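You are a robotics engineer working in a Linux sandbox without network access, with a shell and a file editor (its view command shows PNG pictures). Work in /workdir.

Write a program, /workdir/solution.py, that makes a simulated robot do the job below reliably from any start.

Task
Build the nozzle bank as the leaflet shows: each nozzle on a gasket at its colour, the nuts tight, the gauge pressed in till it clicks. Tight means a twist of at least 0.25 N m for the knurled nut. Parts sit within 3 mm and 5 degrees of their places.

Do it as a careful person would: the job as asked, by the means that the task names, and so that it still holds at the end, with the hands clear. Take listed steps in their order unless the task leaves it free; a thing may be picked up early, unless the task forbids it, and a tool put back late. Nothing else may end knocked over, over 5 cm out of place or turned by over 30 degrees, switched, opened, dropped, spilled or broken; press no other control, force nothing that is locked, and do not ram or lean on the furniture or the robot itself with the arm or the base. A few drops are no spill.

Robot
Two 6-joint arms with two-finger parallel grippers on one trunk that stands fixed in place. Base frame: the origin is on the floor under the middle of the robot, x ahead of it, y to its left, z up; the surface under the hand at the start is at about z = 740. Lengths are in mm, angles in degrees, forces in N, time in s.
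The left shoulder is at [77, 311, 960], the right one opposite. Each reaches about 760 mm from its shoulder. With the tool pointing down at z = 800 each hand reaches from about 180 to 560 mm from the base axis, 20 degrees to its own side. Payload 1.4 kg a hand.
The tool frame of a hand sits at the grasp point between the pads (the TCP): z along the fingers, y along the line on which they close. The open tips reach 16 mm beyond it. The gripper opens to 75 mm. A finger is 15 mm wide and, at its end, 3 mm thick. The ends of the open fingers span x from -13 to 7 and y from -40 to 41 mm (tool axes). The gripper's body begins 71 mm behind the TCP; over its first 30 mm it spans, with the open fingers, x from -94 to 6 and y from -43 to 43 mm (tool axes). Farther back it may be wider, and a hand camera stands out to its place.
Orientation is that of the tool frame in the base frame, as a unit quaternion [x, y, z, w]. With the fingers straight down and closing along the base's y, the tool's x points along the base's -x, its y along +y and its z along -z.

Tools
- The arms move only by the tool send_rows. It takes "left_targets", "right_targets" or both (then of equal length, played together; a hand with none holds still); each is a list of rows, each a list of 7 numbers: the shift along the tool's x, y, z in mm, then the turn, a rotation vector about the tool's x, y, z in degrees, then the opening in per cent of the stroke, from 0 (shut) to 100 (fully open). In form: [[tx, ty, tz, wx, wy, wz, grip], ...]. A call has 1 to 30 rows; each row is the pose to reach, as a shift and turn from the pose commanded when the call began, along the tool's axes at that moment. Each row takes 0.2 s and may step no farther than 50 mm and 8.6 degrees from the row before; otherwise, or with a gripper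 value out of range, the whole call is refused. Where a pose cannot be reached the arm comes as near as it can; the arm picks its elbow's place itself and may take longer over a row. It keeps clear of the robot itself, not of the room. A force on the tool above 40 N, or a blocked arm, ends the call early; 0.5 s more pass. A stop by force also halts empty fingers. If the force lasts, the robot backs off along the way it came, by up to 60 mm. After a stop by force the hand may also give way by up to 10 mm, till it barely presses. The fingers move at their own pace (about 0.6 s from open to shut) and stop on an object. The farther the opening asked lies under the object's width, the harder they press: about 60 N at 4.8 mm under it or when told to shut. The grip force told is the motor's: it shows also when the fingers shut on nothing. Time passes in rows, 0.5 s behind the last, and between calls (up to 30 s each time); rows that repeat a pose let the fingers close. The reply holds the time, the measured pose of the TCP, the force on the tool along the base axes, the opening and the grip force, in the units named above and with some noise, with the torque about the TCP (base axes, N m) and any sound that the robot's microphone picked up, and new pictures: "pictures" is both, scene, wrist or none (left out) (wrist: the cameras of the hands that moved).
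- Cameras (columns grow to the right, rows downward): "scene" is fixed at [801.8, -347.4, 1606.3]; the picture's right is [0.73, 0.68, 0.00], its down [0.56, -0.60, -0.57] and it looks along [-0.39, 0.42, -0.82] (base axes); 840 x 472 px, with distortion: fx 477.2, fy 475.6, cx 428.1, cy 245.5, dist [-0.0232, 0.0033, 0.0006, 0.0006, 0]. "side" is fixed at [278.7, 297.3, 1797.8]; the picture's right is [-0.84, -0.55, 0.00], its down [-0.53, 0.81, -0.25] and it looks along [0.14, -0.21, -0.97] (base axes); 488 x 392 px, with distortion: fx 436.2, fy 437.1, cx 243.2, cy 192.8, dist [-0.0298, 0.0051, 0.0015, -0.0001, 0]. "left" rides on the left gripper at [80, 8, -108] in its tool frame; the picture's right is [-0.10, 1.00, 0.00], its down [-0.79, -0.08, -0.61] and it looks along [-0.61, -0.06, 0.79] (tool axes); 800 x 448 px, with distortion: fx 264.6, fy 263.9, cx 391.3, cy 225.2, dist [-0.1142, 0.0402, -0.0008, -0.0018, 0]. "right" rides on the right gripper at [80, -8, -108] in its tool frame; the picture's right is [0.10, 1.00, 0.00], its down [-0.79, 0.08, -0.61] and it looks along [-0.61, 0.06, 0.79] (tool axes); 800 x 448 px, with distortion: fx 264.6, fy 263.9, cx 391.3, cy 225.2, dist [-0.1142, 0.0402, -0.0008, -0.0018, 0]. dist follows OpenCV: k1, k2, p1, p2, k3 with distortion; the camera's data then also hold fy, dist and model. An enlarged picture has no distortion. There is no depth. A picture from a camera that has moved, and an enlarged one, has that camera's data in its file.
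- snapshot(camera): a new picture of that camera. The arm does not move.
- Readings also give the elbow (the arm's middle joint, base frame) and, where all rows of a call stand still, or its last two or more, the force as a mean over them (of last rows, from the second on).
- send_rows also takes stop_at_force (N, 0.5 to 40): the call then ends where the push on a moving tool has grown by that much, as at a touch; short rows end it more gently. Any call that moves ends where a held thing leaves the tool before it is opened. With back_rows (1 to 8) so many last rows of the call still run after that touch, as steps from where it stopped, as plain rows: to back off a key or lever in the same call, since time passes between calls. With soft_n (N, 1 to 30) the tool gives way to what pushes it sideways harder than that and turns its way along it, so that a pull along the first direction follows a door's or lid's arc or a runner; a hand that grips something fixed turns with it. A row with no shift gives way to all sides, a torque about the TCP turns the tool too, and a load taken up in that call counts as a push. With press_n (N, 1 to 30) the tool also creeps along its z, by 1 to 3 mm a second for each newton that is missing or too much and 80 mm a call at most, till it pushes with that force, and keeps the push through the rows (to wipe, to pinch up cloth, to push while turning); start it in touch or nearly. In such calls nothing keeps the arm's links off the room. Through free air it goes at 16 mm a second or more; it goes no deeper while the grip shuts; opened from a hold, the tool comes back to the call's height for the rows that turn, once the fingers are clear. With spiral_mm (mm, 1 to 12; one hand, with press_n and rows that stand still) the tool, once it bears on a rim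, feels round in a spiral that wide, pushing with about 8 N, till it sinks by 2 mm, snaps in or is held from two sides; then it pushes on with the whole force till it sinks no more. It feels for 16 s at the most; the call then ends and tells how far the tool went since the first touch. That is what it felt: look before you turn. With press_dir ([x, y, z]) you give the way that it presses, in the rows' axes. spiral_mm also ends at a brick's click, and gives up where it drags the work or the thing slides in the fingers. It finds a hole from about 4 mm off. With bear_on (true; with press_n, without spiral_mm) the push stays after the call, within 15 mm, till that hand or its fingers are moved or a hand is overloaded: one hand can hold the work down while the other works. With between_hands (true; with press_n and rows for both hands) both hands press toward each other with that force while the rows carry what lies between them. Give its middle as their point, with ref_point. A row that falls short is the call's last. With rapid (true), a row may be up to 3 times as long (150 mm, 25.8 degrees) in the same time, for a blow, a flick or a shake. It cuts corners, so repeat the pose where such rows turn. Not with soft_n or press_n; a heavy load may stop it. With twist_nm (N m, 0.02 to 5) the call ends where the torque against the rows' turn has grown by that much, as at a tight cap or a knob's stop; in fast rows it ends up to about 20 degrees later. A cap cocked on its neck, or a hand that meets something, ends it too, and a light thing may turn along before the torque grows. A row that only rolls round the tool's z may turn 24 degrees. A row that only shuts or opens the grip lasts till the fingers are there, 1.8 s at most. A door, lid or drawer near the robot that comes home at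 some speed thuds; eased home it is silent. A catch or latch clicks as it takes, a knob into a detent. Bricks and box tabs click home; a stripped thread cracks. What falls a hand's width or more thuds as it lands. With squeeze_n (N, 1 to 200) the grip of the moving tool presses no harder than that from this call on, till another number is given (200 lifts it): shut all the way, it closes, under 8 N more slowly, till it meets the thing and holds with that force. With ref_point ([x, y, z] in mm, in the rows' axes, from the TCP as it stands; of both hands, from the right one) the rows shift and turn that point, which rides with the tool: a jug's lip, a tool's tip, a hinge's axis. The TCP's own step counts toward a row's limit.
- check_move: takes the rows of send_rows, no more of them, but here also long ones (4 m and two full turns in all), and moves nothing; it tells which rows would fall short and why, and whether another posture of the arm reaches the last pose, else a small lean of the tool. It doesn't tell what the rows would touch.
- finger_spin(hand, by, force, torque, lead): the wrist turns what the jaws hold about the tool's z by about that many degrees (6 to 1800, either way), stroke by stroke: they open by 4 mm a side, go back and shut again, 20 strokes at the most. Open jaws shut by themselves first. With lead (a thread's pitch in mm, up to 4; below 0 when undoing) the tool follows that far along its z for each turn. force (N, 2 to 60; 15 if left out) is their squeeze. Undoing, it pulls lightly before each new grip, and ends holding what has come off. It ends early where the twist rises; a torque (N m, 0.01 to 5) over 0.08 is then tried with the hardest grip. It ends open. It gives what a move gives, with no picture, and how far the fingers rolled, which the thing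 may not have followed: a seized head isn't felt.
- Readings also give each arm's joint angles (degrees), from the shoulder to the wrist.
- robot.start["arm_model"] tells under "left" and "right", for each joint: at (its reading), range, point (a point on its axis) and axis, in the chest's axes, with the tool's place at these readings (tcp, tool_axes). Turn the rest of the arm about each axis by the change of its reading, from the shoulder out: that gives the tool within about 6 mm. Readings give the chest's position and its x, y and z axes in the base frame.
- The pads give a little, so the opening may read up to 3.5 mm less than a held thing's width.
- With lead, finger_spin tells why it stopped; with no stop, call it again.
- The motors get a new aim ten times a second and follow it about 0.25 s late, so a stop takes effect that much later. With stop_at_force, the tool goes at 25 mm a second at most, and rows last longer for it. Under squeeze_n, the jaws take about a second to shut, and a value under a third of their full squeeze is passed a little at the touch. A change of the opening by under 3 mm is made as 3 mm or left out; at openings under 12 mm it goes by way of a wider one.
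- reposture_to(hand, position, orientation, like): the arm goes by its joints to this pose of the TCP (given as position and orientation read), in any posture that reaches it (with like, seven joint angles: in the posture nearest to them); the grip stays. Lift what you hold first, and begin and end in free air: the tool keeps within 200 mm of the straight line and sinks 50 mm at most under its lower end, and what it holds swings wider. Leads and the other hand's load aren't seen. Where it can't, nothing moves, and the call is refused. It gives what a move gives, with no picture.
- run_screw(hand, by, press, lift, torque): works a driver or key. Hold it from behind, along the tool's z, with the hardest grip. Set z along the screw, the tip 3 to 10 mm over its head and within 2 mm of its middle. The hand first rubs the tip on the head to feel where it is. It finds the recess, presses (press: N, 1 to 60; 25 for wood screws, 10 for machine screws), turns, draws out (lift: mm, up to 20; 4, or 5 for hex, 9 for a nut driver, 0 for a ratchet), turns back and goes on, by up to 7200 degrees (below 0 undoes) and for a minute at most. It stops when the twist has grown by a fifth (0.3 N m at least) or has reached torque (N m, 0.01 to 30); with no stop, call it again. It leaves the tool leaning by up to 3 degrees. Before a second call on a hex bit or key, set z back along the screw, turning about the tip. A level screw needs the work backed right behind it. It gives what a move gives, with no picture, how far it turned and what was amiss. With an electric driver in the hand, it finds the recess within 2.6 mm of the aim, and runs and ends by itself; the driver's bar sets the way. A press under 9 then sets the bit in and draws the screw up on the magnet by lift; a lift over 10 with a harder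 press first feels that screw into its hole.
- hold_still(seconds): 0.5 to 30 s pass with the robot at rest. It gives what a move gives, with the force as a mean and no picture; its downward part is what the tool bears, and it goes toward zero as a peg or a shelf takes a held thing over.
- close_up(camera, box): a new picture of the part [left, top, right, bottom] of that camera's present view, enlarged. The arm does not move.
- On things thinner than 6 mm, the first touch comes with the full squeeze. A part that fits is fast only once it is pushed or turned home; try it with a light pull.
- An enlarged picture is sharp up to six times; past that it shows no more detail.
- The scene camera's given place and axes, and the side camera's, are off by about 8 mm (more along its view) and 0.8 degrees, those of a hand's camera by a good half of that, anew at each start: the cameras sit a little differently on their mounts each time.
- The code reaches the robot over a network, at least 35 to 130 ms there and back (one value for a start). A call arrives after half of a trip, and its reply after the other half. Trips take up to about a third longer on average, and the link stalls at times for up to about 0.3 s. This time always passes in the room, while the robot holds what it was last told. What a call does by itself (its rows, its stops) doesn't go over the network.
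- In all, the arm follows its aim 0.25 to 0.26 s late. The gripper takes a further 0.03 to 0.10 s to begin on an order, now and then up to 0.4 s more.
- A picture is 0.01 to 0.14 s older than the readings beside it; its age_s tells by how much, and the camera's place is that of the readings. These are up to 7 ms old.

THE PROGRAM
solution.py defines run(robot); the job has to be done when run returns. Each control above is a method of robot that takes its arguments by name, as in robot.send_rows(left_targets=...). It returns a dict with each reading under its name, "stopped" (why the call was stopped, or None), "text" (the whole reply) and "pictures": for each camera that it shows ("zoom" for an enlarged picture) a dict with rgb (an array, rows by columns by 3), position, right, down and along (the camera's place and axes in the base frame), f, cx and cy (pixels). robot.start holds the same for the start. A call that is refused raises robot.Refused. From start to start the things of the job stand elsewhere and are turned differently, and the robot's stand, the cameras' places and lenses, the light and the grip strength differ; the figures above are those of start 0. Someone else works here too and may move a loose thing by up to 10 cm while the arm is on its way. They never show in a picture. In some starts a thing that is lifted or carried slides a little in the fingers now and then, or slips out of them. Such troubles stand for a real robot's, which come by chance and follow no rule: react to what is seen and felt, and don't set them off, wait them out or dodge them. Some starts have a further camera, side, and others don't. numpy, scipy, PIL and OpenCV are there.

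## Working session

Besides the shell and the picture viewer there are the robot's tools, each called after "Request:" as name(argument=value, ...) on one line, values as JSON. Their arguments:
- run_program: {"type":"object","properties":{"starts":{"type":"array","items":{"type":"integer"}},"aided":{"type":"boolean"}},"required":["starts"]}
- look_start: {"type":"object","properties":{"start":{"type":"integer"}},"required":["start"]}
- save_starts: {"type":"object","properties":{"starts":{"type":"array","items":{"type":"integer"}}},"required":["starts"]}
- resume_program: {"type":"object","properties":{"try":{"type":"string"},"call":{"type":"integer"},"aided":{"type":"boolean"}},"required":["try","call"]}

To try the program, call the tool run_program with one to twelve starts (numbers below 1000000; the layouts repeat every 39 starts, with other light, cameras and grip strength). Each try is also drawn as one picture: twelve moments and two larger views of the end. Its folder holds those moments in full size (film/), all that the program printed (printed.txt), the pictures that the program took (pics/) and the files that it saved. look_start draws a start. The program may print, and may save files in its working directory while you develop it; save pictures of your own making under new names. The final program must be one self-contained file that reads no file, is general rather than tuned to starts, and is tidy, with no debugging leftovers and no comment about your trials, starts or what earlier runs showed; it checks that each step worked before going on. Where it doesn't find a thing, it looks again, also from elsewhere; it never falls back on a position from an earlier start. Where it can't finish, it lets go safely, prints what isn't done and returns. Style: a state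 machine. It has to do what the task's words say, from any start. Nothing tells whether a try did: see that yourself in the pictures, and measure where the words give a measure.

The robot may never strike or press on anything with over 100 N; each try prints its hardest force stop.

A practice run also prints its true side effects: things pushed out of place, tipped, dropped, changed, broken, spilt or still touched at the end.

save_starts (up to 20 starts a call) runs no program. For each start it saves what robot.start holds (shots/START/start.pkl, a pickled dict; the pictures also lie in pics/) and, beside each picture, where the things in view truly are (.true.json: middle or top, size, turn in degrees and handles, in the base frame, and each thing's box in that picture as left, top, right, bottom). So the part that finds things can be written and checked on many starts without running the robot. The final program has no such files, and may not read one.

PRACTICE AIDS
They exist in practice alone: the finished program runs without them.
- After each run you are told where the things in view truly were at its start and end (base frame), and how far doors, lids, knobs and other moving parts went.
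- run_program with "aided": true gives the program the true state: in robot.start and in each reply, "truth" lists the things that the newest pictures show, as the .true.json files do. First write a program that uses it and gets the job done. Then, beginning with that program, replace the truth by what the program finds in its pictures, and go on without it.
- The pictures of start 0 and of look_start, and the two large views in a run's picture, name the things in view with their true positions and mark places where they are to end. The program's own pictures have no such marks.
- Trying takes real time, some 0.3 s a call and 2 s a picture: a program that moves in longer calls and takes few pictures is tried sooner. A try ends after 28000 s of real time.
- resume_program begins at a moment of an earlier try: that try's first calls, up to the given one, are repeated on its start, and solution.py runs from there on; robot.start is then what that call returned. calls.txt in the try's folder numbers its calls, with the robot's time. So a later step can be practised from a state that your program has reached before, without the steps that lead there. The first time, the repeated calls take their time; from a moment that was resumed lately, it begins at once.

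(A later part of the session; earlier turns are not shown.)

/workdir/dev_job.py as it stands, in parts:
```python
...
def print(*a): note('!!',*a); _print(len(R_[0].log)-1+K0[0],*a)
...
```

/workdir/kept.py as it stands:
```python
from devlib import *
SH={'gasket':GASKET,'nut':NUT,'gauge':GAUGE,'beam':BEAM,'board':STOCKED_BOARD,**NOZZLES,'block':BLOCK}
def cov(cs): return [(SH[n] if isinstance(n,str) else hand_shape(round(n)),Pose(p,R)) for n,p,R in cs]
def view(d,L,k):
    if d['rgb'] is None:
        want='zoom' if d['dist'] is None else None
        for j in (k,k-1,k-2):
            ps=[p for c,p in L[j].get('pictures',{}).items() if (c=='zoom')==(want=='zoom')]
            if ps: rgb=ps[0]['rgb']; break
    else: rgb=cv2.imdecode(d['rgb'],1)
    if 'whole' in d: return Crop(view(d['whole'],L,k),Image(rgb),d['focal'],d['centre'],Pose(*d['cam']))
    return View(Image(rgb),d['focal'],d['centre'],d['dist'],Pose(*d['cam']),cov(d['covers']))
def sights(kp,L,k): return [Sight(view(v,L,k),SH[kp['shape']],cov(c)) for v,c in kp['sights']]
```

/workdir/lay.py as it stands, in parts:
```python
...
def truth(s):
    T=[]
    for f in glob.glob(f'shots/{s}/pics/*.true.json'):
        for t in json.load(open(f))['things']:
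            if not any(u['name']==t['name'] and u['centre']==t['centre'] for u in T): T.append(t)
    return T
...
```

Request:
run_program(starts=[5,8,14,17,22,23,26,27], aided=true)

```text
start 5: the program ran to its end; ended at 1693 s after 839 calls; force stops 0; side effects: none; picture: runs/028_start5/film.png
truly, at the start (base frame, mm): manifold block middle [546.0, 11.0, 778.0], turned -90.0 degrees; white gasket middle [452.0, 187.0, 759.0], turned -90.0 degrees; yellow nozzle middle [475.0, 257.0, 769.0], turned -111.0 degrees; white gasket middle [453.0, 125.0, 759.0], turned -90.0 degrees; blue nozzle middle [282.0, 197.0, 761.0], turned 27.0 degrees; white gasket middle [454.0, -34.0, 759.0], turned -90.0 degrees; green nozzle middle [422.0, 241.0, 769.0], turned 25.0 degrees; white gasket middle [454.0, -96.0, 759.0], turned -90.0 degrees; red nozzle middle [486.0, 326.0, 769.0], turned 98.0 degrees; knurled nut middle [455.0, -233.0, 758.0], turned -90.0 degrees; knurled nut middle [456.0, -305.0, 758.0], turned -90.0 degrees; knurled nut middle [527.0, -232.0, 758.0], turned -90.0 degrees; knurled nut middle [636.0, -251.0, 758.0], turned -2.0 degrees; vacuum gauge middle [430.0, -160.0, 767.0], turned -138.0 degrees; gas meter middle [240.0, -785.0, 940.0], turned 180.0 degrees; nozzle bank board middle [571.0, 20.0, 754.0], turned -90.0 degrees
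truly, at the end (base frame, mm): manifold block middle [305.0, -54.0, 770.0], turned -90.0 degrees; white gasket middle [308.0, -170.0, 792.0], turned -153.0 degrees; yellow nozzle middle [310.0, 40.0, 815.0], turned -107.0 degrees; white gasket middle [309.0, 40.0, 792.0], turned -91.0 degrees; blue nozzle middle [309.0, -30.0, 815.0], turned 44.0 degrees; white gasket middle [309.0, -30.0, 792.0], turned -49.0 degrees; green nozzle middle [309.0, -100.0, 815.0], turned -131.0 degrees; white gasket middle [308.0, -100.0, 792.0], turned -95.0 degrees; red nozzle middle [308.0, -170.0, 815.0], turned 121.0 degrees; knurled nut middle [309.0, -30.0, 792.0], turned -102.0 degrees; knurled nut middle [308.0, -170.0, 792.0], turned -102.0 degrees; knurled nut middle [310.0, 40.0, 792.0], turned -45.0 degrees; knurled nut middle [309.0, -100.0, 792.0], turned -45.0 degrees; vacuum gauge middle [310.0, 97.0, 797.0], turned -157.0 degrees; gas meter middle [240.0, -785.0, 940.0], turned 180.0 degrees; dust cap middle [305.0, -800.0, 1075.0], turned -180.0 degrees
142 Setback: there is no way to take the gasket
312 Setback: the right arm was stopped: stopped in row 6 (right hand): the held thing left the tool; the commanded pose is now the measured one
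373 Setback: the left arm does not reach that far
839 The nozzle bank is built.

start 8: the program ran to its end; ended at 764 s after 354 calls; force stops 0; side effects: none; picture: runs/028_start8/film.png
truly, at the start (base frame, mm): manifold block middle [601.0, 157.0, 778.0], turned 87.0 degrees; white gasket middle [450.0, 223.0, 759.0], turned -90.0 degrees; yellow nozzle middle [478.0, 302.0, 769.0], turned 94.0 degrees; white gasket middle [450.0, 161.0, 759.0], turned -90.0 degrees; blue nozzle middle [378.0, 362.0, 761.0], turned -91.0 degrees; white gasket middle [450.0, 2.0, 759.0], turned -90.0 degrees; green nozzle middle [363.0, 207.0, 761.0], turned -113.0 degrees; white gasket middle [450.0, -60.0, 759.0], turned -90.0 degrees; red nozzle middle [510.0, 360.0, 769.0], turned -90.0 degrees; knurled nut middle [450.0, -197.0, 758.0], turned -90.0 degrees; knurled nut middle [317.0, -148.0, 750.0], turned -9.0 degrees; knurled nut middle [557.0, -210.0, 758.0], turned 169.0 degrees; knurled nut middle [536.0, -314.0, 756.0], turned 73.0 degrees; vacuum gauge middle [416.0, -117.0, 759.0], turned 92.0 degrees; nozzle bank board middle [568.0, 55.0, 754.0], turned -90.0 degrees
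truly, at the end (base frame, mm): manifold block middle [296.0, 75.0, 770.0], turned 103.0 degrees; white gasket middle [265.0, 187.0, 792.0], turned -73.0 degrees; yellow nozzle middle [478.0, 302.0, 769.0], turned 94.0 degrees; white gasket middle [265.0, 188.0, 796.0], turned -80.0 degrees; blue nozzle middle [378.0, 362.0, 761.0], turned -91.0 degrees; white gasket middle [281.0, 119.0, 792.0], turned -109.0 degrees; green nozzle middle [363.0, 207.0, 761.0], turned -113.0 degrees; white gasket middle [298.0, 52.0, 792.0], turned -136.0 degrees; red nozzle middle [510.0, 360.0, 769.0], turned -90.0 degrees; knurled nut middle [450.0, -197.0, 758.0], turned -90.0 degrees; knurled nut middle [317.0, -148.0, 750.0], turned -9.0 degrees; knurled nut middle [557.0, -210.0, 758.0], turned 169.0 degrees; knurled nut middle [536.0, -315.0, 756.0], turned 73.0 degrees; vacuum gauge middle [415.0, -108.0, 757.0], turned 83.0 degrees; gas meter middle [240.0, -735.0, 940.0], turned 180.0 degrees; dust cap middle [305.0, -750.0, 1075.0], turned -180.0 degrees
86 Setback: the gasket does not sit on its place
95 Setback: the left arm was stopped: stopped in row 4 (left hand): the held thing left the tool; the commanded pose is now the measured one
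146 Setback: the gasket is not in the fingers
246 Setback: there is no way to take the gasket
298 Setback: the left arm does not reach that far
300 Setback: there is no way to take the gasket
351 Setback: the left arm does not reach that far
354 Not done: put on the gasket at the yellow port; put on the red nozzle at the red port; put on the green nozzle at the green port; put on the blue nozzle at the blue port; put on the yellow nozzle at the yellow port; put on the nut at the red port; put on the nut at the green port; put on the nut at the blue port; put on the nut at the yellow port; tighten the nut at the red port; tighten the nut at the green port; tighten the nut at the blue port; tighten the nut at the yellow port; press in the gauge at the gauge port

start 14: the program ran to its end; ended at 1352 s after 671 calls; force stops 0; side effects: none; picture: runs/028_start14/film.png
truly, at the start (base frame, mm): manifold block middle [630.0, 220.0, 778.0], turned 104.0 degrees; white gasket middle [450.0, 223.0, 759.0], turned -90.0 degrees; yellow nozzle middle [510.0, 290.0, 769.0], turned -90.0 degrees; white gasket middle [450.0, 161.0, 759.0], turned -90.0 degrees; blue nozzle middle [305.0, 325.0, 761.0], turned -139.0 degrees; white gasket middle [450.0, 2.0, 759.0], turned -90.0 degrees; green nozzle middle [420.0, 287.0, 769.0], turned 94.0 degrees; white gasket middle [450.0, -60.0, 759.0], turned -90.0 degrees; red nozzle middle [511.0, 400.0, 769.0], turned -125.0 degrees; knurled nut middle [411.0, -184.0, 757.0], turned -85.0 degrees; knurled nut middle [446.0, -315.0, 756.0], turned -71.0 degrees; knurled nut middle [522.0, -178.0, 758.0], turned -3.0 degrees; knurled nut middle [595.0, -212.0, 758.0], turned -150.0 degrees; vacuum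 gauge middle [480.0, -110.0, 767.0], turned -1.0 degrees; gas meter middle [240.0, -735.0, 940.0], turned 180.0 degrees; nozzle bank board middle [568.0, 55.0, 754.0], turned -90.0 degrees
truly, at the end (base frame, mm): manifold block middle [331.0, -4.0, 770.0], turned 80.0 degrees; white gasket middle [347.0, 112.0, 792.0], turned -105.0 degrees; yellow nozzle middle [310.0, -95.0, 815.0], turned -88.0 degrees; white gasket middle [334.0, 43.0, 792.0], turned -100.0 degrees; blue nozzle middle [323.0, -26.0, 815.0], turned -158.0 degrees; white gasket middle [322.0, -26.0, 792.0], turned -73.0 degrees; green nozzle middle [335.0, 43.0, 815.0], turned 88.0 degrees; white gasket middle [310.0, -95.0, 792.0], turned -41.0 degrees; red nozzle middle [348.0, 112.0, 815.0], turned -134.0 degrees; knurled nut middle [335.0, 43.0, 792.0], turned -106.0 degrees; knurled nut middle [310.0, -95.0, 792.0], turned -172.0 degrees; knurled nut middle [347.0, 112.0, 792.0], turned -45.0 degrees; knurled nut middle [323.0, -26.0, 792.0], turned 169.0 degrees; vacuum gauge middle [300.0, -151.0, 797.0], turned -13.0 degrees; gas meter middle [240.0, -735.0, 940.0], turned 180.0 degrees; dust cap middle [305.0, -750.0, 1075.0], turned -180.0 degrees
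671 The nozzle bank is built.

start 17: the program ran to its end; ended at 1804 s after 878 calls; force stops 0; side effects: none; picture: runs/028_start17/film.png
truly, at the start (base frame, mm): manifold block middle [651.0, 3.0, 778.0], turned -88.0 degrees; white gasket middle [502.0, 219.0, 759.0], turned -91.0 degrees; yellow nozzle middle [563.0, 286.0, 769.0], turned -91.0 degrees; white gasket middle [502.0, 157.0, 759.0], turned -91.0 degrees; blue nozzle middle [446.0, 346.0, 752.0], turned 113.0 degrees; white gasket middle [500.0, -2.0, 759.0], turned -91.0 degrees; green nozzle middle [375.0, 204.0, 761.0], turned -105.0 degrees; white gasket middle [499.0, -64.0, 759.0], turned -91.0 degrees; red nozzle middle [549.0, 346.0, 769.0], turned -24.0 degrees; knurled nut middle [459.0, -210.0, 757.0], turned -176.0 degrees; knurled nut middle [490.0, -297.0, 758.0], turned -92.0 degrees; knurled nut middle [631.0, -231.0, 758.0], turned -165.0 degrees; knurled nut middle [625.0, -314.0, 758.0], turned -106.0 degrees; vacuum gauge middle [524.0, -188.0, 767.0], turned -119.0 degrees; dust cap middle [225.0, -750.0, 1075.0], turned -180.0 degrees; gas meter middle [290.0, -735.0, 940.0], turned 180.0 degrees
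truly, at the end (base frame, mm): manifold block middle [307.0, -35.0, 770.0], turned -90.0 degrees; white gasket middle [311.0, 59.0, 792.0], turned -96.0 degrees; yellow nozzle middle [311.0, 59.0, 815.0], turned 11.0 degrees; white gasket middle [311.0, -10.0, 792.0], turned -123.0 degrees; blue nozzle middle [311.0, -11.0, 815.0], turned 71.0 degrees; green nozzle middle [311.0, -81.0, 815.0], turned -105.0 degrees; white gasket middle [312.0, -151.0, 792.0], turned -19.0 degrees; red nozzle middle [312.0, -151.0, 815.0], turned 66.0 degrees; knurled nut middle [311.0, 59.0, 792.0], turned 166.0 degrees; knurled nut middle [312.0, -81.0, 792.0], turned -107.0 degrees; knurled nut middle [311.0, -11.0, 792.0], turned 169.0 degrees; knurled nut middle [312.0, -151.0, 792.0], turned -94.0 degrees; vacuum gauge middle [310.0, 116.0, 797.0], turned -116.0 degrees; gas meter middle [290.0, -735.0, 940.0], turned 180.0 degrees; dust cap middle [225.0, -750.0, 1075.0], turned -180.0 degrees; dust cap middle [355.0, -750.0, 1075.0], turned -180.0 degrees
199 Setback: the left arm does not reach that far
208 Setback: the gasket is not in the fingers
371 Setback: the red nozzle is not where it was
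878 The nozzle bank is built.

start 22: the program ran to its end; ended at 1594 s after 800 calls; force stops 0; side effects: none; picture: runs/028_start22/film.png
truly, at the start (base frame, mm): manifold block middle [608.0, 55.0, 778.0], turned -99.0 degrees; white gasket middle [450.0, 173.0, 759.0], turned -90.0 degrees; yellow nozzle middle [510.0, 240.0, 769.0], turned -90.0 degrees; white gasket middle [450.0, 111.0, 759.0], turned -90.0 degrees; blue nozzle middle [300.0, 272.0, 761.0], turned 152.0 degrees; white gasket middle [450.0, -48.0, 759.0], turned -90.0 degrees; green nozzle middle [460.0, 251.0, 769.0], turned -67.0 degrees; white gasket middle [450.0, -110.0, 759.0], turned -90.0 degrees; red nozzle middle [497.0, 353.0, 769.0], turned 60.0 degrees; knurled nut middle [252.0, -128.0, 750.0], turned 152.0 degrees; knurled nut middle [412.0, -302.0, 757.0], turned 155.0 degrees; knurled nut middle [569.0, -243.0, 758.0], turned 99.0 degrees; knurled nut middle [572.0, -325.0, 758.0], turned 61.0 degrees; vacuum gauge middle [385.0, -133.0, 759.0], turned 151.0 degrees; nozzle bank board middle [568.0, 5.0, 754.0], turned -90.0 degrees
truly, at the end (base frame, mm): manifold block middle [331.0, 80.0, 770.0], turned -106.0 degrees; white gasket middle [360.0, 168.0, 792.0], turned -109.0 degrees; yellow nozzle middle [361.0, 168.0, 815.0], turned -107.0 degrees; white gasket middle [341.0, 102.0, 792.0], turned -105.0 degrees; blue nozzle middle [341.0, 102.0, 815.0], turned 143.0 degrees; white gasket middle [322.0, 34.0, 792.0], turned -104.0 degrees; green nozzle middle [322.0, 34.0, 815.0], turned -90.0 degrees; white gasket middle [302.0, -33.0, 792.0], turned -110.0 degrees; red nozzle middle [302.0, -33.0, 815.0], turned 42.0 degrees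; knurled nut middle [361.0, 168.0, 792.0], turned -132.0 degrees; knurled nut middle [322.0, 34.0, 792.0], turned 124.0 degrees; knurled nut middle [341.0, 101.0, 792.0], turned 130.0 degrees; knurled nut middle [302.0, -33.0, 792.0], turned -59.0 degrees; vacuum gauge middle [376.0, 223.0, 797.0], turned -63.0 degrees; gas meter middle [240.0, -785.0, 940.0], turned 180.0 degrees; dust cap middle [305.0, -800.0, 1075.0], turned -180.0 degrees
130 Setback: the gasket is not in the fingers
131 Setback: the right arm was stopped: stopped in row 2 (right hand): the held thing left the tool; the commanded pose is now the measured one
276 Setback: the green nozzle is not where it was
800 The nozzle bank is built.

start 23: the program ran to its end; ended at 1338 s after 691 calls; force stops 0; side effects: none; picture: runs/028_start23/film.png
truly, at the start (base frame, mm): manifold block middle [622.0, 165.0, 778.0], turned 72.0 degrees; white gasket middle [500.0, 323.0, 759.0], turned -90.0 degrees; yellow nozzle middle [529.0, 415.0, 769.0], turned -119.0 degrees; white gasket middle [500.0, 261.0, 759.0], turned -90.0 degrees; blue nozzle middle [370.0, 490.0, 761.0], turned 81.0 degrees; white gasket middle [500.0, 102.0, 759.0], turned -90.0 degrees; green nozzle middle [309.0, 230.0, 761.0], turned 60.0 degrees; white gasket middle [500.0, 40.0, 759.0], turned -90.0 degrees; red nozzle middle [539.0, 473.0, 769.0], turned 167.0 degrees; knurled nut middle [461.0, -92.0, 757.0], turned -174.0 degrees; knurled nut middle [357.0, -139.0, 750.0], turned 92.0 degrees; knurled nut middle [587.0, -71.0, 758.0], turned 13.0 degrees; knurled nut middle [572.0, -169.0, 758.0], turned -90.0 degrees; vacuum gauge middle [503.0, -25.0, 773.0], turned -90.0 degrees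; gas meter middle [290.0, -635.0, 940.0], turned 180.0 degrees; dust cap middle [355.0, -650.0, 1075.0], turned -180.0 degrees
truly, at the end (base frame, mm): manifold block middle [335.0, 45.0, 770.0], turned 63.0 degrees; white gasket middle [384.0, 151.0, 792.0], turned -113.0 degrees; yellow nozzle middle [290.0, -37.0, 815.0], turned 101.0 degrees; white gasket middle [353.0, 89.0, 792.0], turned -113.0 degrees; blue nozzle middle [322.0, 26.0, 815.0], turned 57.0 degrees; white gasket middle [321.0, 26.0, 792.0], turned -166.0 degrees; green nozzle middle [353.0, 88.0, 815.0], turned 41.0 degrees; white gasket middle [291.0, -37.0, 792.0], turned 175.0 degrees; red nozzle middle [384.0, 151.0, 815.0], turned 16.0 degrees; knurled nut middle [384.0, 151.0, 792.0], turned 146.0 degrees; knurled nut middle [353.0, 89.0, 792.0], turned -147.0 degrees; knurled nut middle [290.0, -37.0, 792.0], turned -42.0 degrees; knurled nut middle [321.0, 26.0, 792.0], turned -140.0 degrees; vacuum gauge middle [265.0, -88.0, 797.0], turned -148.0 degrees; gas meter middle [289.0, -639.0, 940.0], turned -180.0 degrees; dust cap middle [224.0, -654.0, 1075.0], turned -180.0 degrees
691 The nozzle bank is built.

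start 26: the program ran to its end; ended at 2024 s after 975 calls; force stops 0; side effects: none; picture: runs/028_start26/film.png
truly, at the start (base frame, mm): manifold block middle [589.0, 41.0, 778.0], turned -89.0 degrees; white gasket middle [492.0, 216.0, 759.0], turned -89.0 degrees; yellow nozzle middle [539.0, 310.0, 769.0], turned -68.0 degrees; white gasket middle [494.0, 154.0, 759.0], turned -89.0 degrees; blue nozzle middle [409.0, 410.0, 761.0], turned 43.0 degrees; white gasket middle [497.0, -5.0, 759.0], turned -89.0 degrees; green nozzle middle [475.0, 299.0, 769.0], turned -34.0 degrees; white gasket middle [498.0, -67.0, 759.0], turned -89.0 degrees; red nozzle middle [560.0, 446.0, 752.0], turned -103.0 degrees; knurled nut middle [501.0, -204.0, 758.0], turned -89.0 degrees; knurled nut middle [490.0, -276.0, 758.0], turned -122.0 degrees; knurled nut middle [684.0, -199.0, 758.0], turned -13.0 degrees; knurled nut middle [583.0, -305.0, 758.0], turned 65.0 degrees; vacuum gauge middle [481.0, -148.0, 767.0], turned -102.0 degrees; gas meter middle [290.0, -735.0, 940.0], turned 180.0 degrees; dust cap middle [355.0, -750.0, 1075.0], turned -180.0 degrees
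truly, at the end (base frame, mm): manifold block middle [319.0, -15.0, 770.0], turned -90.0 degrees; white gasket middle [322.0, 78.0, 792.0], turned -104.0 degrees; yellow nozzle middle [323.0, 79.0, 815.0], turned -166.0 degrees; white gasket middle [323.0, 8.0, 792.0], turned -136.0 degrees; blue nozzle middle [323.0, 8.0, 815.0], turned 47.0 degrees; white gasket middle [323.0, -61.0, 792.0], turned -11.0 degrees; green nozzle middle [323.0, -62.0, 815.0], turned -24.0 degrees; white gasket middle [324.0, -132.0, 792.0], turned -24.0 degrees; red nozzle middle [324.0, -131.0, 815.0], turned -25.0 degrees; knurled nut middle [323.0, 8.0, 792.0], turned -84.0 degrees; knurled nut middle [324.0, -62.0, 792.0], turned -75.0 degrees; knurled nut middle [323.0, 78.0, 792.0], turned 14.0 degrees; knurled nut middle [324.0, -132.0, 792.0], turned 52.0 degrees; vacuum gauge middle [322.0, 135.0, 797.0], turned -97.0 degrees; gas meter middle [290.0, -735.0, 940.0], turned 180.0 degrees; dust cap middle [225.0, -750.0, 1075.0], turned -180.0 degrees
235 Setback: the fingers do not get round the red nozzle
297 Setback: the fingers do not get round the red nozzle
361 Setback: the fingers do not get round the red nozzle
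534 Setback: the nut is not where it was
975 The nozzle bank is built.

start 27: the program ran to its end; ended at 1938 s after 961 calls; force stops 3, the hardest at 43 N; side effects: none; picture: runs/028_start27/film.png
truly, at the start (base frame, mm): manifold block middle [562.0, -5.0, 778.0], turned 60.0 degrees; white gasket middle [401.0, 172.0, 759.0], turned -90.0 degrees; yellow nozzle middle [461.0, 238.0, 769.0], turned -90.0 degrees; white gasket middle [401.0, 110.0, 759.0], turned -90.0 degrees; blue nozzle middle [312.0, 205.0, 761.0], turned -105.0 degrees; white gasket middle [399.0, -49.0, 759.0], turned -90.0 degrees; green nozzle middle [330.0, 238.0, 752.0], turned 86.0 degrees; white gasket middle [399.0, -111.0, 759.0], turned -90.0 degrees; red nozzle middle [436.0, 290.0, 769.0], turned -43.0 degrees; knurled nut middle [398.0, -248.0, 758.0], turned -90.0 degrees; knurled nut middle [383.0, -364.0, 756.0], turned -149.0 degrees; knurled nut middle [543.0, -251.0, 758.0], turned -92.0 degrees; knurled nut middle [546.0, -317.0, 758.0], turned 50.0 degrees; vacuum gauge middle [360.0, -175.0, 759.0], turned -145.0 degrees; nozzle bank board middle [518.0, 3.0, 754.0], turned -90.0 degrees
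truly, at the end (base frame, mm): manifold block middle [289.0, -42.0, 770.0], turned 82.0 degrees; white gasket middle [302.0, 73.0, 792.0], turned -97.0 degrees; yellow nozzle middle [272.0, -134.0, 815.0], turned 94.0 degrees; white gasket middle [291.0, 4.0, 792.0], turned -96.0 degrees; blue nozzle middle [282.0, -65.0, 815.0], turned -114.0 degrees; white gasket middle [282.0, -65.0, 792.0], turned -96.0 degrees; green nozzle middle [292.0, 4.0, 815.0], turned 165.0 degrees; white gasket middle [272.0, -134.0, 792.0], turned -98.0 degrees; red nozzle middle [301.0, 74.0, 815.0], turned -51.0 degrees; knurled nut middle [301.0, 74.0, 792.0], turned -120.0 degrees; knurled nut middle [272.0, -134.0, 792.0], turned -83.0 degrees; knurled nut middle [292.0, 4.0, 792.0], turned -72.0 degrees; knurled nut middle [282.0, -65.0, 792.0], turned -35.0 degrees; vacuum gauge middle [265.0, -191.0, 797.0], turned -152.0 degrees; gas meter middle [190.0, -785.0, 940.0], turned 180.0 degrees; dust cap middle [255.0, -800.0, 1075.0], turned -180.0 degrees
94 Setback: the left arm was stopped: stopped in row 4 (left hand): the held thing left the tool; the commanded pose is now the measured one
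167 Setback: the gasket does not sit on its place
291 Setback: the left arm was stopped: stopped in row 6 (left hand): the held thing left the tool; the commanded pose is now the measured one
352 Setback: the left arm was stopped: stopped in row 5 (left hand): the force on the tool passed its limit at 42 N (the readings are from after the stop); the commanded pose is now the measured one
359 Setback: the left arm was stopped: stopped in row 5 (left hand): the force on the tool passed its limit at 43 N (the readings are from after the stop); the commanded pose is now the measured one
961 The nozzle bank is built.
```

```bash
cd /workdir && cat n.sh; sed -n 1,200p runs/028_start8/notes.txt | awk '$1>=66' | cut -c1-140
```

```text
#!/bin/bash
# n.sh RUN a b : notes between calls
awk -v a=$2 -v b=$3 '$1>=a && $1<=b' runs/$1/notes.txt | grep -v "${4:-settle}" | cut -c1-150
68   fit block 0.70 0.58 [-0.2 -2.4  0.7 -0.1  0.1  0.5]
68   left block [303.7  71.2 740.7] 103
68 PICK gasket
70   fit gasket 0.71 1.00 [-0.1 -0.5  1.7 -0.7 -3.  -0. ]
72   settle [-0.  -0.6  0.9  0.1  0.  -0.1]
73   round left gasket 0 [-1.4 -0.2 -0.7]
75   shut 28.2 10.7
76 FIT gasket
79   fit gasket 0.60 1.00 [-1.   0.1  0.4 -1.6 -2.1  0.2]
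79   fit block 0.58 0.79 [-1.2 -0.6  0.8  0.1  0.2  0.1]
80   settle [ 0.1 -0.   0.6 -0.1 -0.1  0.1]
81   height 50.8
81   insert red True [-0.8 -1.4  0.8]
86   fit block 0.59 0.96 [-0.7  1.  -0.1  0.1  0.  -0. ]
86   fit gasket 0.60 0.65 [ 0.4 -0.3 -2.   0.2  0.3  0. ]
86   sits gasket red False False
86   fit gasket 0.58 0.86 [  0.8  -0.4  -5.1   0.8 -15.1   0.4]
86 !! Setback: the gasket does not sit on its place
86 RECOVER gasket
88 PICK gasket
90   fit gasket 0.64 0.64 [ 0.1 -1.2 -3.3 -0.4 12.8  0.1]
91   settle [ 0.2  0.7  0.6 -0.1 -0.2 -0.1]
92   round left gasket 3 [-1.  -0.5 -0.3]
94   shut 31.3 16.4
95 !! Setback: the left arm was stopped: stopped in row 4 (left hand): the held thing left the tool; the commanded pose is now the measured 
95 RECOVER gasket
99 SURVEY 
136   fit beam 0.71 0.57 [ 4.8  0.7 -0.1 -0.  -0.  -0.3]
136   fit block 0.55 1.00 [ 0.8 -1.7 -0.2 -0.  -0.  -0.8]
136   fit block 0.55 1.00 [ 0.9 -1.7 -0.3 -0.1 -0.1 -0.8]
136   fit block 0.55 1.00 [ 0.6 -0.9 -1.5 -0.1 -0.  -0. ]
136   fit block 0.55 1.00 [ 0.8 -0.9 -1.5 -0.1 -0.3 -0. ]
136   missing [] [9, 9]
136 INSPECT gasket
136 PICK gasket
139   fit gasket 0.42 1.00 [-3.5  2.4  0.7 -4.8  0.6  2. ]
143   settle [-0.6  0.5 -1.7  0.1  0.5  0.1]
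144   round left gasket 37 [-2.  -0.   0.8]
146   shut 0.0 42.2
146 !! Setback: the gasket is not in the fingers
146 RECOVER gasket
150 SURVEY 
187   fit beam 0.70 0.78 [ 4.6  0.6 -0.6  0.  -0.  -0.2]
187   fit block 0.58 1.00 [-2.1  1.9  0.  -0.   0.  -0.7]
187   fit block 0.58 1.00 [-2.2  1.8 -0.  -0.1  0.2 -0.8]
187   fit block 0.58 1.00 [0.1 0.6 0.2 0.  0.  0.1]
187   fit block 0.58 1.00 [-0.1  0.5  0.3 -0.1  0.4 -0. ]
187   missing [] [9, 9]
187 INSPECT gasket
187 PICK gasket
190   fit gasket 0.72 1.00 [-0.7  0.2  1.2  0.1 -2.  -0. ]
192   settle [ 0.3 -0.7  0.5  0.1 -0.1 -0.1]
193   round left gasket 0 [-2.9 -1.5 -1.3]
195   shut 28.2 12.1
196 FIT gasket
199   fit gasket 0.60 1.00 [-0.6  0.2 -1.5 -4.2 -0.5 -0.7]
199   fit block 0.57 0.85 [-0.2 -0.4  1.5  0.1  0.1 -0. ]
200   settle [-0.1  0.4  0.1 -0.  -0.3 -0.2]
201   height 55.7
201   insert red True [-0.4 -0.3  5.7]
206   fit block 0.57 0.96 [-0.4  0.7 -0.3 -0.1  0.1 -0. ]
206   fit gasket 0.58 1.00 [ 0.2 -0.3  4.   2.9 -2.8  0. ]
206   sits gasket red True False
206 PICK gasket
208   fit gasket 0.73 1.00 [-1.8 -1.1  1.7  1.2 -2.3  0. ]
209   settle [ 0.1 -0.9 -0.3  0.  -0.1 -0.3]
210   round left gasket 0 [-0.1 -1.1 -1.2]
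212   shut 28.2 13.4
213 FIT gasket
216   fit gasket 0.65 1.00 [-1.3  0.2 -1.6 -3.4 -1.  -0.6]
216   fit block 0.57 0.85 [ 1.2 -0.5 -0.8 -0.1  0.   0. ]
217   settle [ 0.   0.4 -0.7  0.1 -0.1 -0.2]
218   height 52.9
218   insert green True [-0.7  0.1  2.9]
223   fit block 0.59 0.93 [-0.6  0.4  0.3 -0.   0.  -0. ]
223   fit gasket 0.58 0.92 [ 0.3 -0.4 -0.6  0.6 -0.  -0. ]
223   sits gasket green True False
223 PICK gasket
226   fit gasket 0.72 1.00 [ 0.5 -1.2  2.4  3.3 -1.3  0. ]
230   settle [-0.   1.3  1.1  0.3  0.1  0.5]
231   round right gasket 0 [1.  0.9 2.5]
233   shut 28.5 6.8
234 FIT gasket
237   fit gasket 0.62 1.00 [-1.4  0.3 -0.6  0.6 -1.4 -0.2]
237   fit block 0.55 0.81 [-0.5  1.   0.2  0.3 -0.  -0.2]
240   settle [-0.3 -0.1 -1.7 -0.2  0.2  0.3]
241   height 54.8
241   insert blue True [0.2 0.4 4.8]
246   fit block 0.56 0.89 [-0.9 -0.7  0.4 -0.2  0.2  0.2]
246   fit gasket 0.61 0.93 [ 0.4 -0.   1.2 -1.4  0.3 -0. ]
246   sits gasket blue True False
246 !! Setback: there is no way to take the gasket
246 RECOVER gasket
248 SURVEY 
286   fit beam 0.77 0.63 [ 4.8  0.6 -0.1  0.  -0.  -0.2]
286   fit block 0.61 0.91 [ 1.  -0.7 -0.1  0.1 -0.  -0.8]
286   fit block 0.61 0.91 [ 1.  -0.6 -0.   0.1 -0.1 -0.8]
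286   fit block 0.59 0.90 [ 1.  -0.5 -1.1  0.1 -0.   0. ]
286   fit block 0.59 0.91 [ 1.2 -0.4 -1.2  0.1 -0.3  0. ]
286   missing [] [9, 9]
286 INSPECT gasket
290   fit block 0.59 0.89 [-0.1 -1.5 -0.7 -0.3  0.3  0. ]
290   fit gasket 0.62 0.93 [ 0.4 -0.   1.5 -1.3  0.5 -0. ]
290   sits gasket blue True False
293   fit block 0.55 0.94 [ 0.5  0.3  1.2  0.   0.1 -0.1]
293   fit gasket 0.60 0.92 [ 0.4 -0.3 -0.8  0.2 -0.1 -0. ]
293   sits gasket green True False
296   fit block 0.57 0.91 [-0.4  0.5  0.7  0.1  0.1  0. ]
296   fit gasket 0.60 1.00 [ 0.7 -0.2  3.6 -0.3 -0.1  0. ]
296   sits gasket red True False
296 PICK gasket
298   fit gasket 0.72 1.00 [ 4.1 -2.1 -1.9  2.9  5.7 -1.6]
298 !! Setback: the left arm does not reach that far
298 RECOVER gasket
300 !! Setback: there is no way to take the gasket
300 RECOVER gasket
302 SURVEY 
339   fit beam 0.74 0.57 [ 4.9  0.7  0.2 -0.  -0.  -0.2]
339   fit block 0.56 0.89 [ 0.8 -1.7  0.1 -0.1 -0.  -0.8]
339   fit block 0.56 0.89 [ 0.6 -1.6  0.3 -0.2  0.3 -0.8]
339   fit block 0.56 0.89 [-0.5 -0.3 -0.8 -0.  -0.   0. ]
339   fit block 0.56 0.89 [-0.5 -0.3 -0.8 -0.1 -0.1  0. ]
339   missing [] [9, 9]
339 INSPECT gasket
343   fit block 0.58 0.91 [ 0.6 -0.2 -0.4 -0.2  0.2  0.1]
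343   fit gasket 0.61 0.93 [ 0.5 -0.1  1.  -1.6  0.5 -0. ]
343   sits gasket blue True False
346   fit block 0.58 0.91 [-0.7 -0.4  0.9  0.   0.2 -0.1]
346   fit gasket 0.60 0.92 [ 0.4 -0.3 -0.8  0.2  0.2  0. ]
346   sits gasket green True False
349   fit block 0.56 0.92 [0.1 0.8 0.6 0.2 0.1 0. ]
349   fit gasket 0.59 0.99 [ 0.8 -0.2  3.1 -0.4 -0.2  0. ]
349   sits gasket red True False
349 PICK gasket
351   fit gasket 0.45 1.00 [ 1.5 -0.2 -2.   0.5  2.6 -0.6]
351 !! Setback: the left arm does not reach that far
351 RECOVER gasket
353 FINISH gasket
354 !! Not done: put on the gasket at the yellow port; put on the red nozzle at the red port; put on the green nozzle at the green port; put
```

```bash
cd /workdir && python3 - <<'E'
from lay import truth
for s in range(29):
    T=truth(s)
    print(s,[(t['name'],t['centre'],t.get('size')) for t in T if t['name'] in('gas meter',) or 'board' in t['name']])
E
```

```text
0 [('nozzle bank board', [568.0, 55.0, 754.0], [720.0, 300.0, 28.0])]
1 [('nozzle bank board', [518.0, -45.0, 754.0], [720.0, 300.0, 28.0]), ('gas meter', [190.0, -835.0, 940.0], [214.0, 186.0, 280.0])]
2 [('nozzle bank board', [568.0, 5.0, 754.0], [720.0, 300.0, 28.0])]
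3 [('nozzle bank board', [518.0, 55.0, 754.0], [720.0, 300.0, 28.0])]
4 [('nozzle bank board', [618.0, 55.0, 754.0], [720.0, 300.0, 28.0])]
5 [('gas meter', [240.0, -785.0, 940.0], [214.0, 186.0, 280.0]), ('nozzle bank board', [571.0, 20.0, 754.0], [720.0, 300.0, 28.0])]
6 [('nozzle bank board', [518.0, 105.0, 754.0], [720.0, 300.0, 28.0])]
7 [('gas meter', [240.0, -785.0, 940.0], [214.0, 186.0, 280.0]), ('nozzle bank board', [569.0, -13.0, 754.0], [720.0, 300.0, 28.0])]
8 [('nozzle bank board', [568.0, 55.0, 754.0], [720.0, 300.0, 28.0])]
9 [('nozzle bank board', [618.0, 55.0, 754.0], [720.0, 300.0, 28.0])]
10 [('gas meter', [190.0, -735.0, 940.0], [214.0, 186.0, 280.0]), ('nozzle bank board', [522.0, 70.0, 754.0], [720.0, 300.0, 28.0])]
11 [('gas meter', [290.0, -685.0, 940.0], [214.0, 186.0, 280.0])]
12 [('gas meter', [190.0, -785.0, 940.0], [214.0, 186.0, 280.0]), ('nozzle bank board', [518.0, 5.0, 754.0], [720.0, 300.0, 28.0])]
13 [('nozzle bank board', [518.0, 105.0, 754.0], [720.0, 300.0, 28.0])]
14 [('gas meter', [240.0, -735.0, 940.0], [214.0, 186.0, 280.0]), ('nozzle bank board', [568.0, 55.0, 754.0], [720.0, 300.0, 28.0])]
15 [('gas meter', [240.0, -785.0, 940.0], [214.0, 186.0, 280.0]), ('nozzle bank board', [574.0, 4.0, 754.0], [720.0, 300.0, 28.0])]
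16 [('nozzle bank board', [518.0, 55.0, 754.0], [720.0, 300.0, 28.0])]
17 [('gas meter', [290.0, -735.0, 940.0], [214.0, 186.0, 280.0])]
18 [('nozzle bank board', [618.0, 155.0, 754.0], [720.0, 300.0, 28.0])]
19 [('gas meter', [190.0, -735.0, 940.0], [214.0, 186.0, 280.0])]
20 [('gas meter', [290.0, -735.0, 940.0], [214.0, 186.0, 280.0])]
21 [('nozzle bank board', [518.0, 55.0, 754.0], [720.0, 300.0, 28.0])]
22 [('nozzle bank board', [568.0, 5.0, 754.0], [720.0, 300.0, 28.0])]
23 [('gas meter', [290.0, -635.0, 940.0], [214.0, 186.0, 280.0])]
24 [('nozzle bank board', [518.0, 55.0, 754.0], [720.0, 300.0, 28.0])]
25 [('gas meter', [190.0, -735.0, 940.0], [214.0, 186.0, 280.0]), ('nozzle bank board', [518.0, 55.0, 754.0], [720.0, 300.0, 28.0])]
26 [('gas meter', [290.0, -735.0, 940.0], [214.0, 186.0, 280.0])]
27 [('nozzle bank board', [518.0, 3.0, 754.0], [720.0, 300.0, 28.0])]
28 [('gas meter', [290.0, -735.0, 940.0], [214.0, 186.0, 280.0])]
```

```bash
cd /workdir && cat kp.py; python3 kp.py 028_start8:86 028_start8:139 028_start8:298 028_start8:351 028_start8:206:gasket
```

```text
"""kp.py RUN:k[:shape] ... overlays of kept fits"""
from kept import *
def over(run,ks,shape=None,cache={}):
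    if run not in cache: cache.clear(); cache[run]=load(sorted(glob.glob(f'runs/{run}*'))[0]+'/log.pkl')
    L=cache[run]; out=[]
    for k in ks:
        for kp in L[k].get('keep',[]):
            if (shape and kp['shape']!=shape) or (not shape and kp['shape']=='block'): continue
            s=sights(kp,L,k)[-1]; n=s.view.image.size[0]
            out.append(overlay(s,Pose(*kp['pose']),400/n if n<500 else 1,f"{run[:3]}/{run[9:]} {k} {kp['shape']} {kp['score']:.2f}"))
    return out
if __name__=='__main__':
    ims=[]
    for a in sys.argv[1:]:
        run,ks,*sh=a.split(':'); ims+=over(run,map(int,ks.split(',')),*sh)
    mont(ims,3 if len(ims)>4 else 2,'v/a.png')
```

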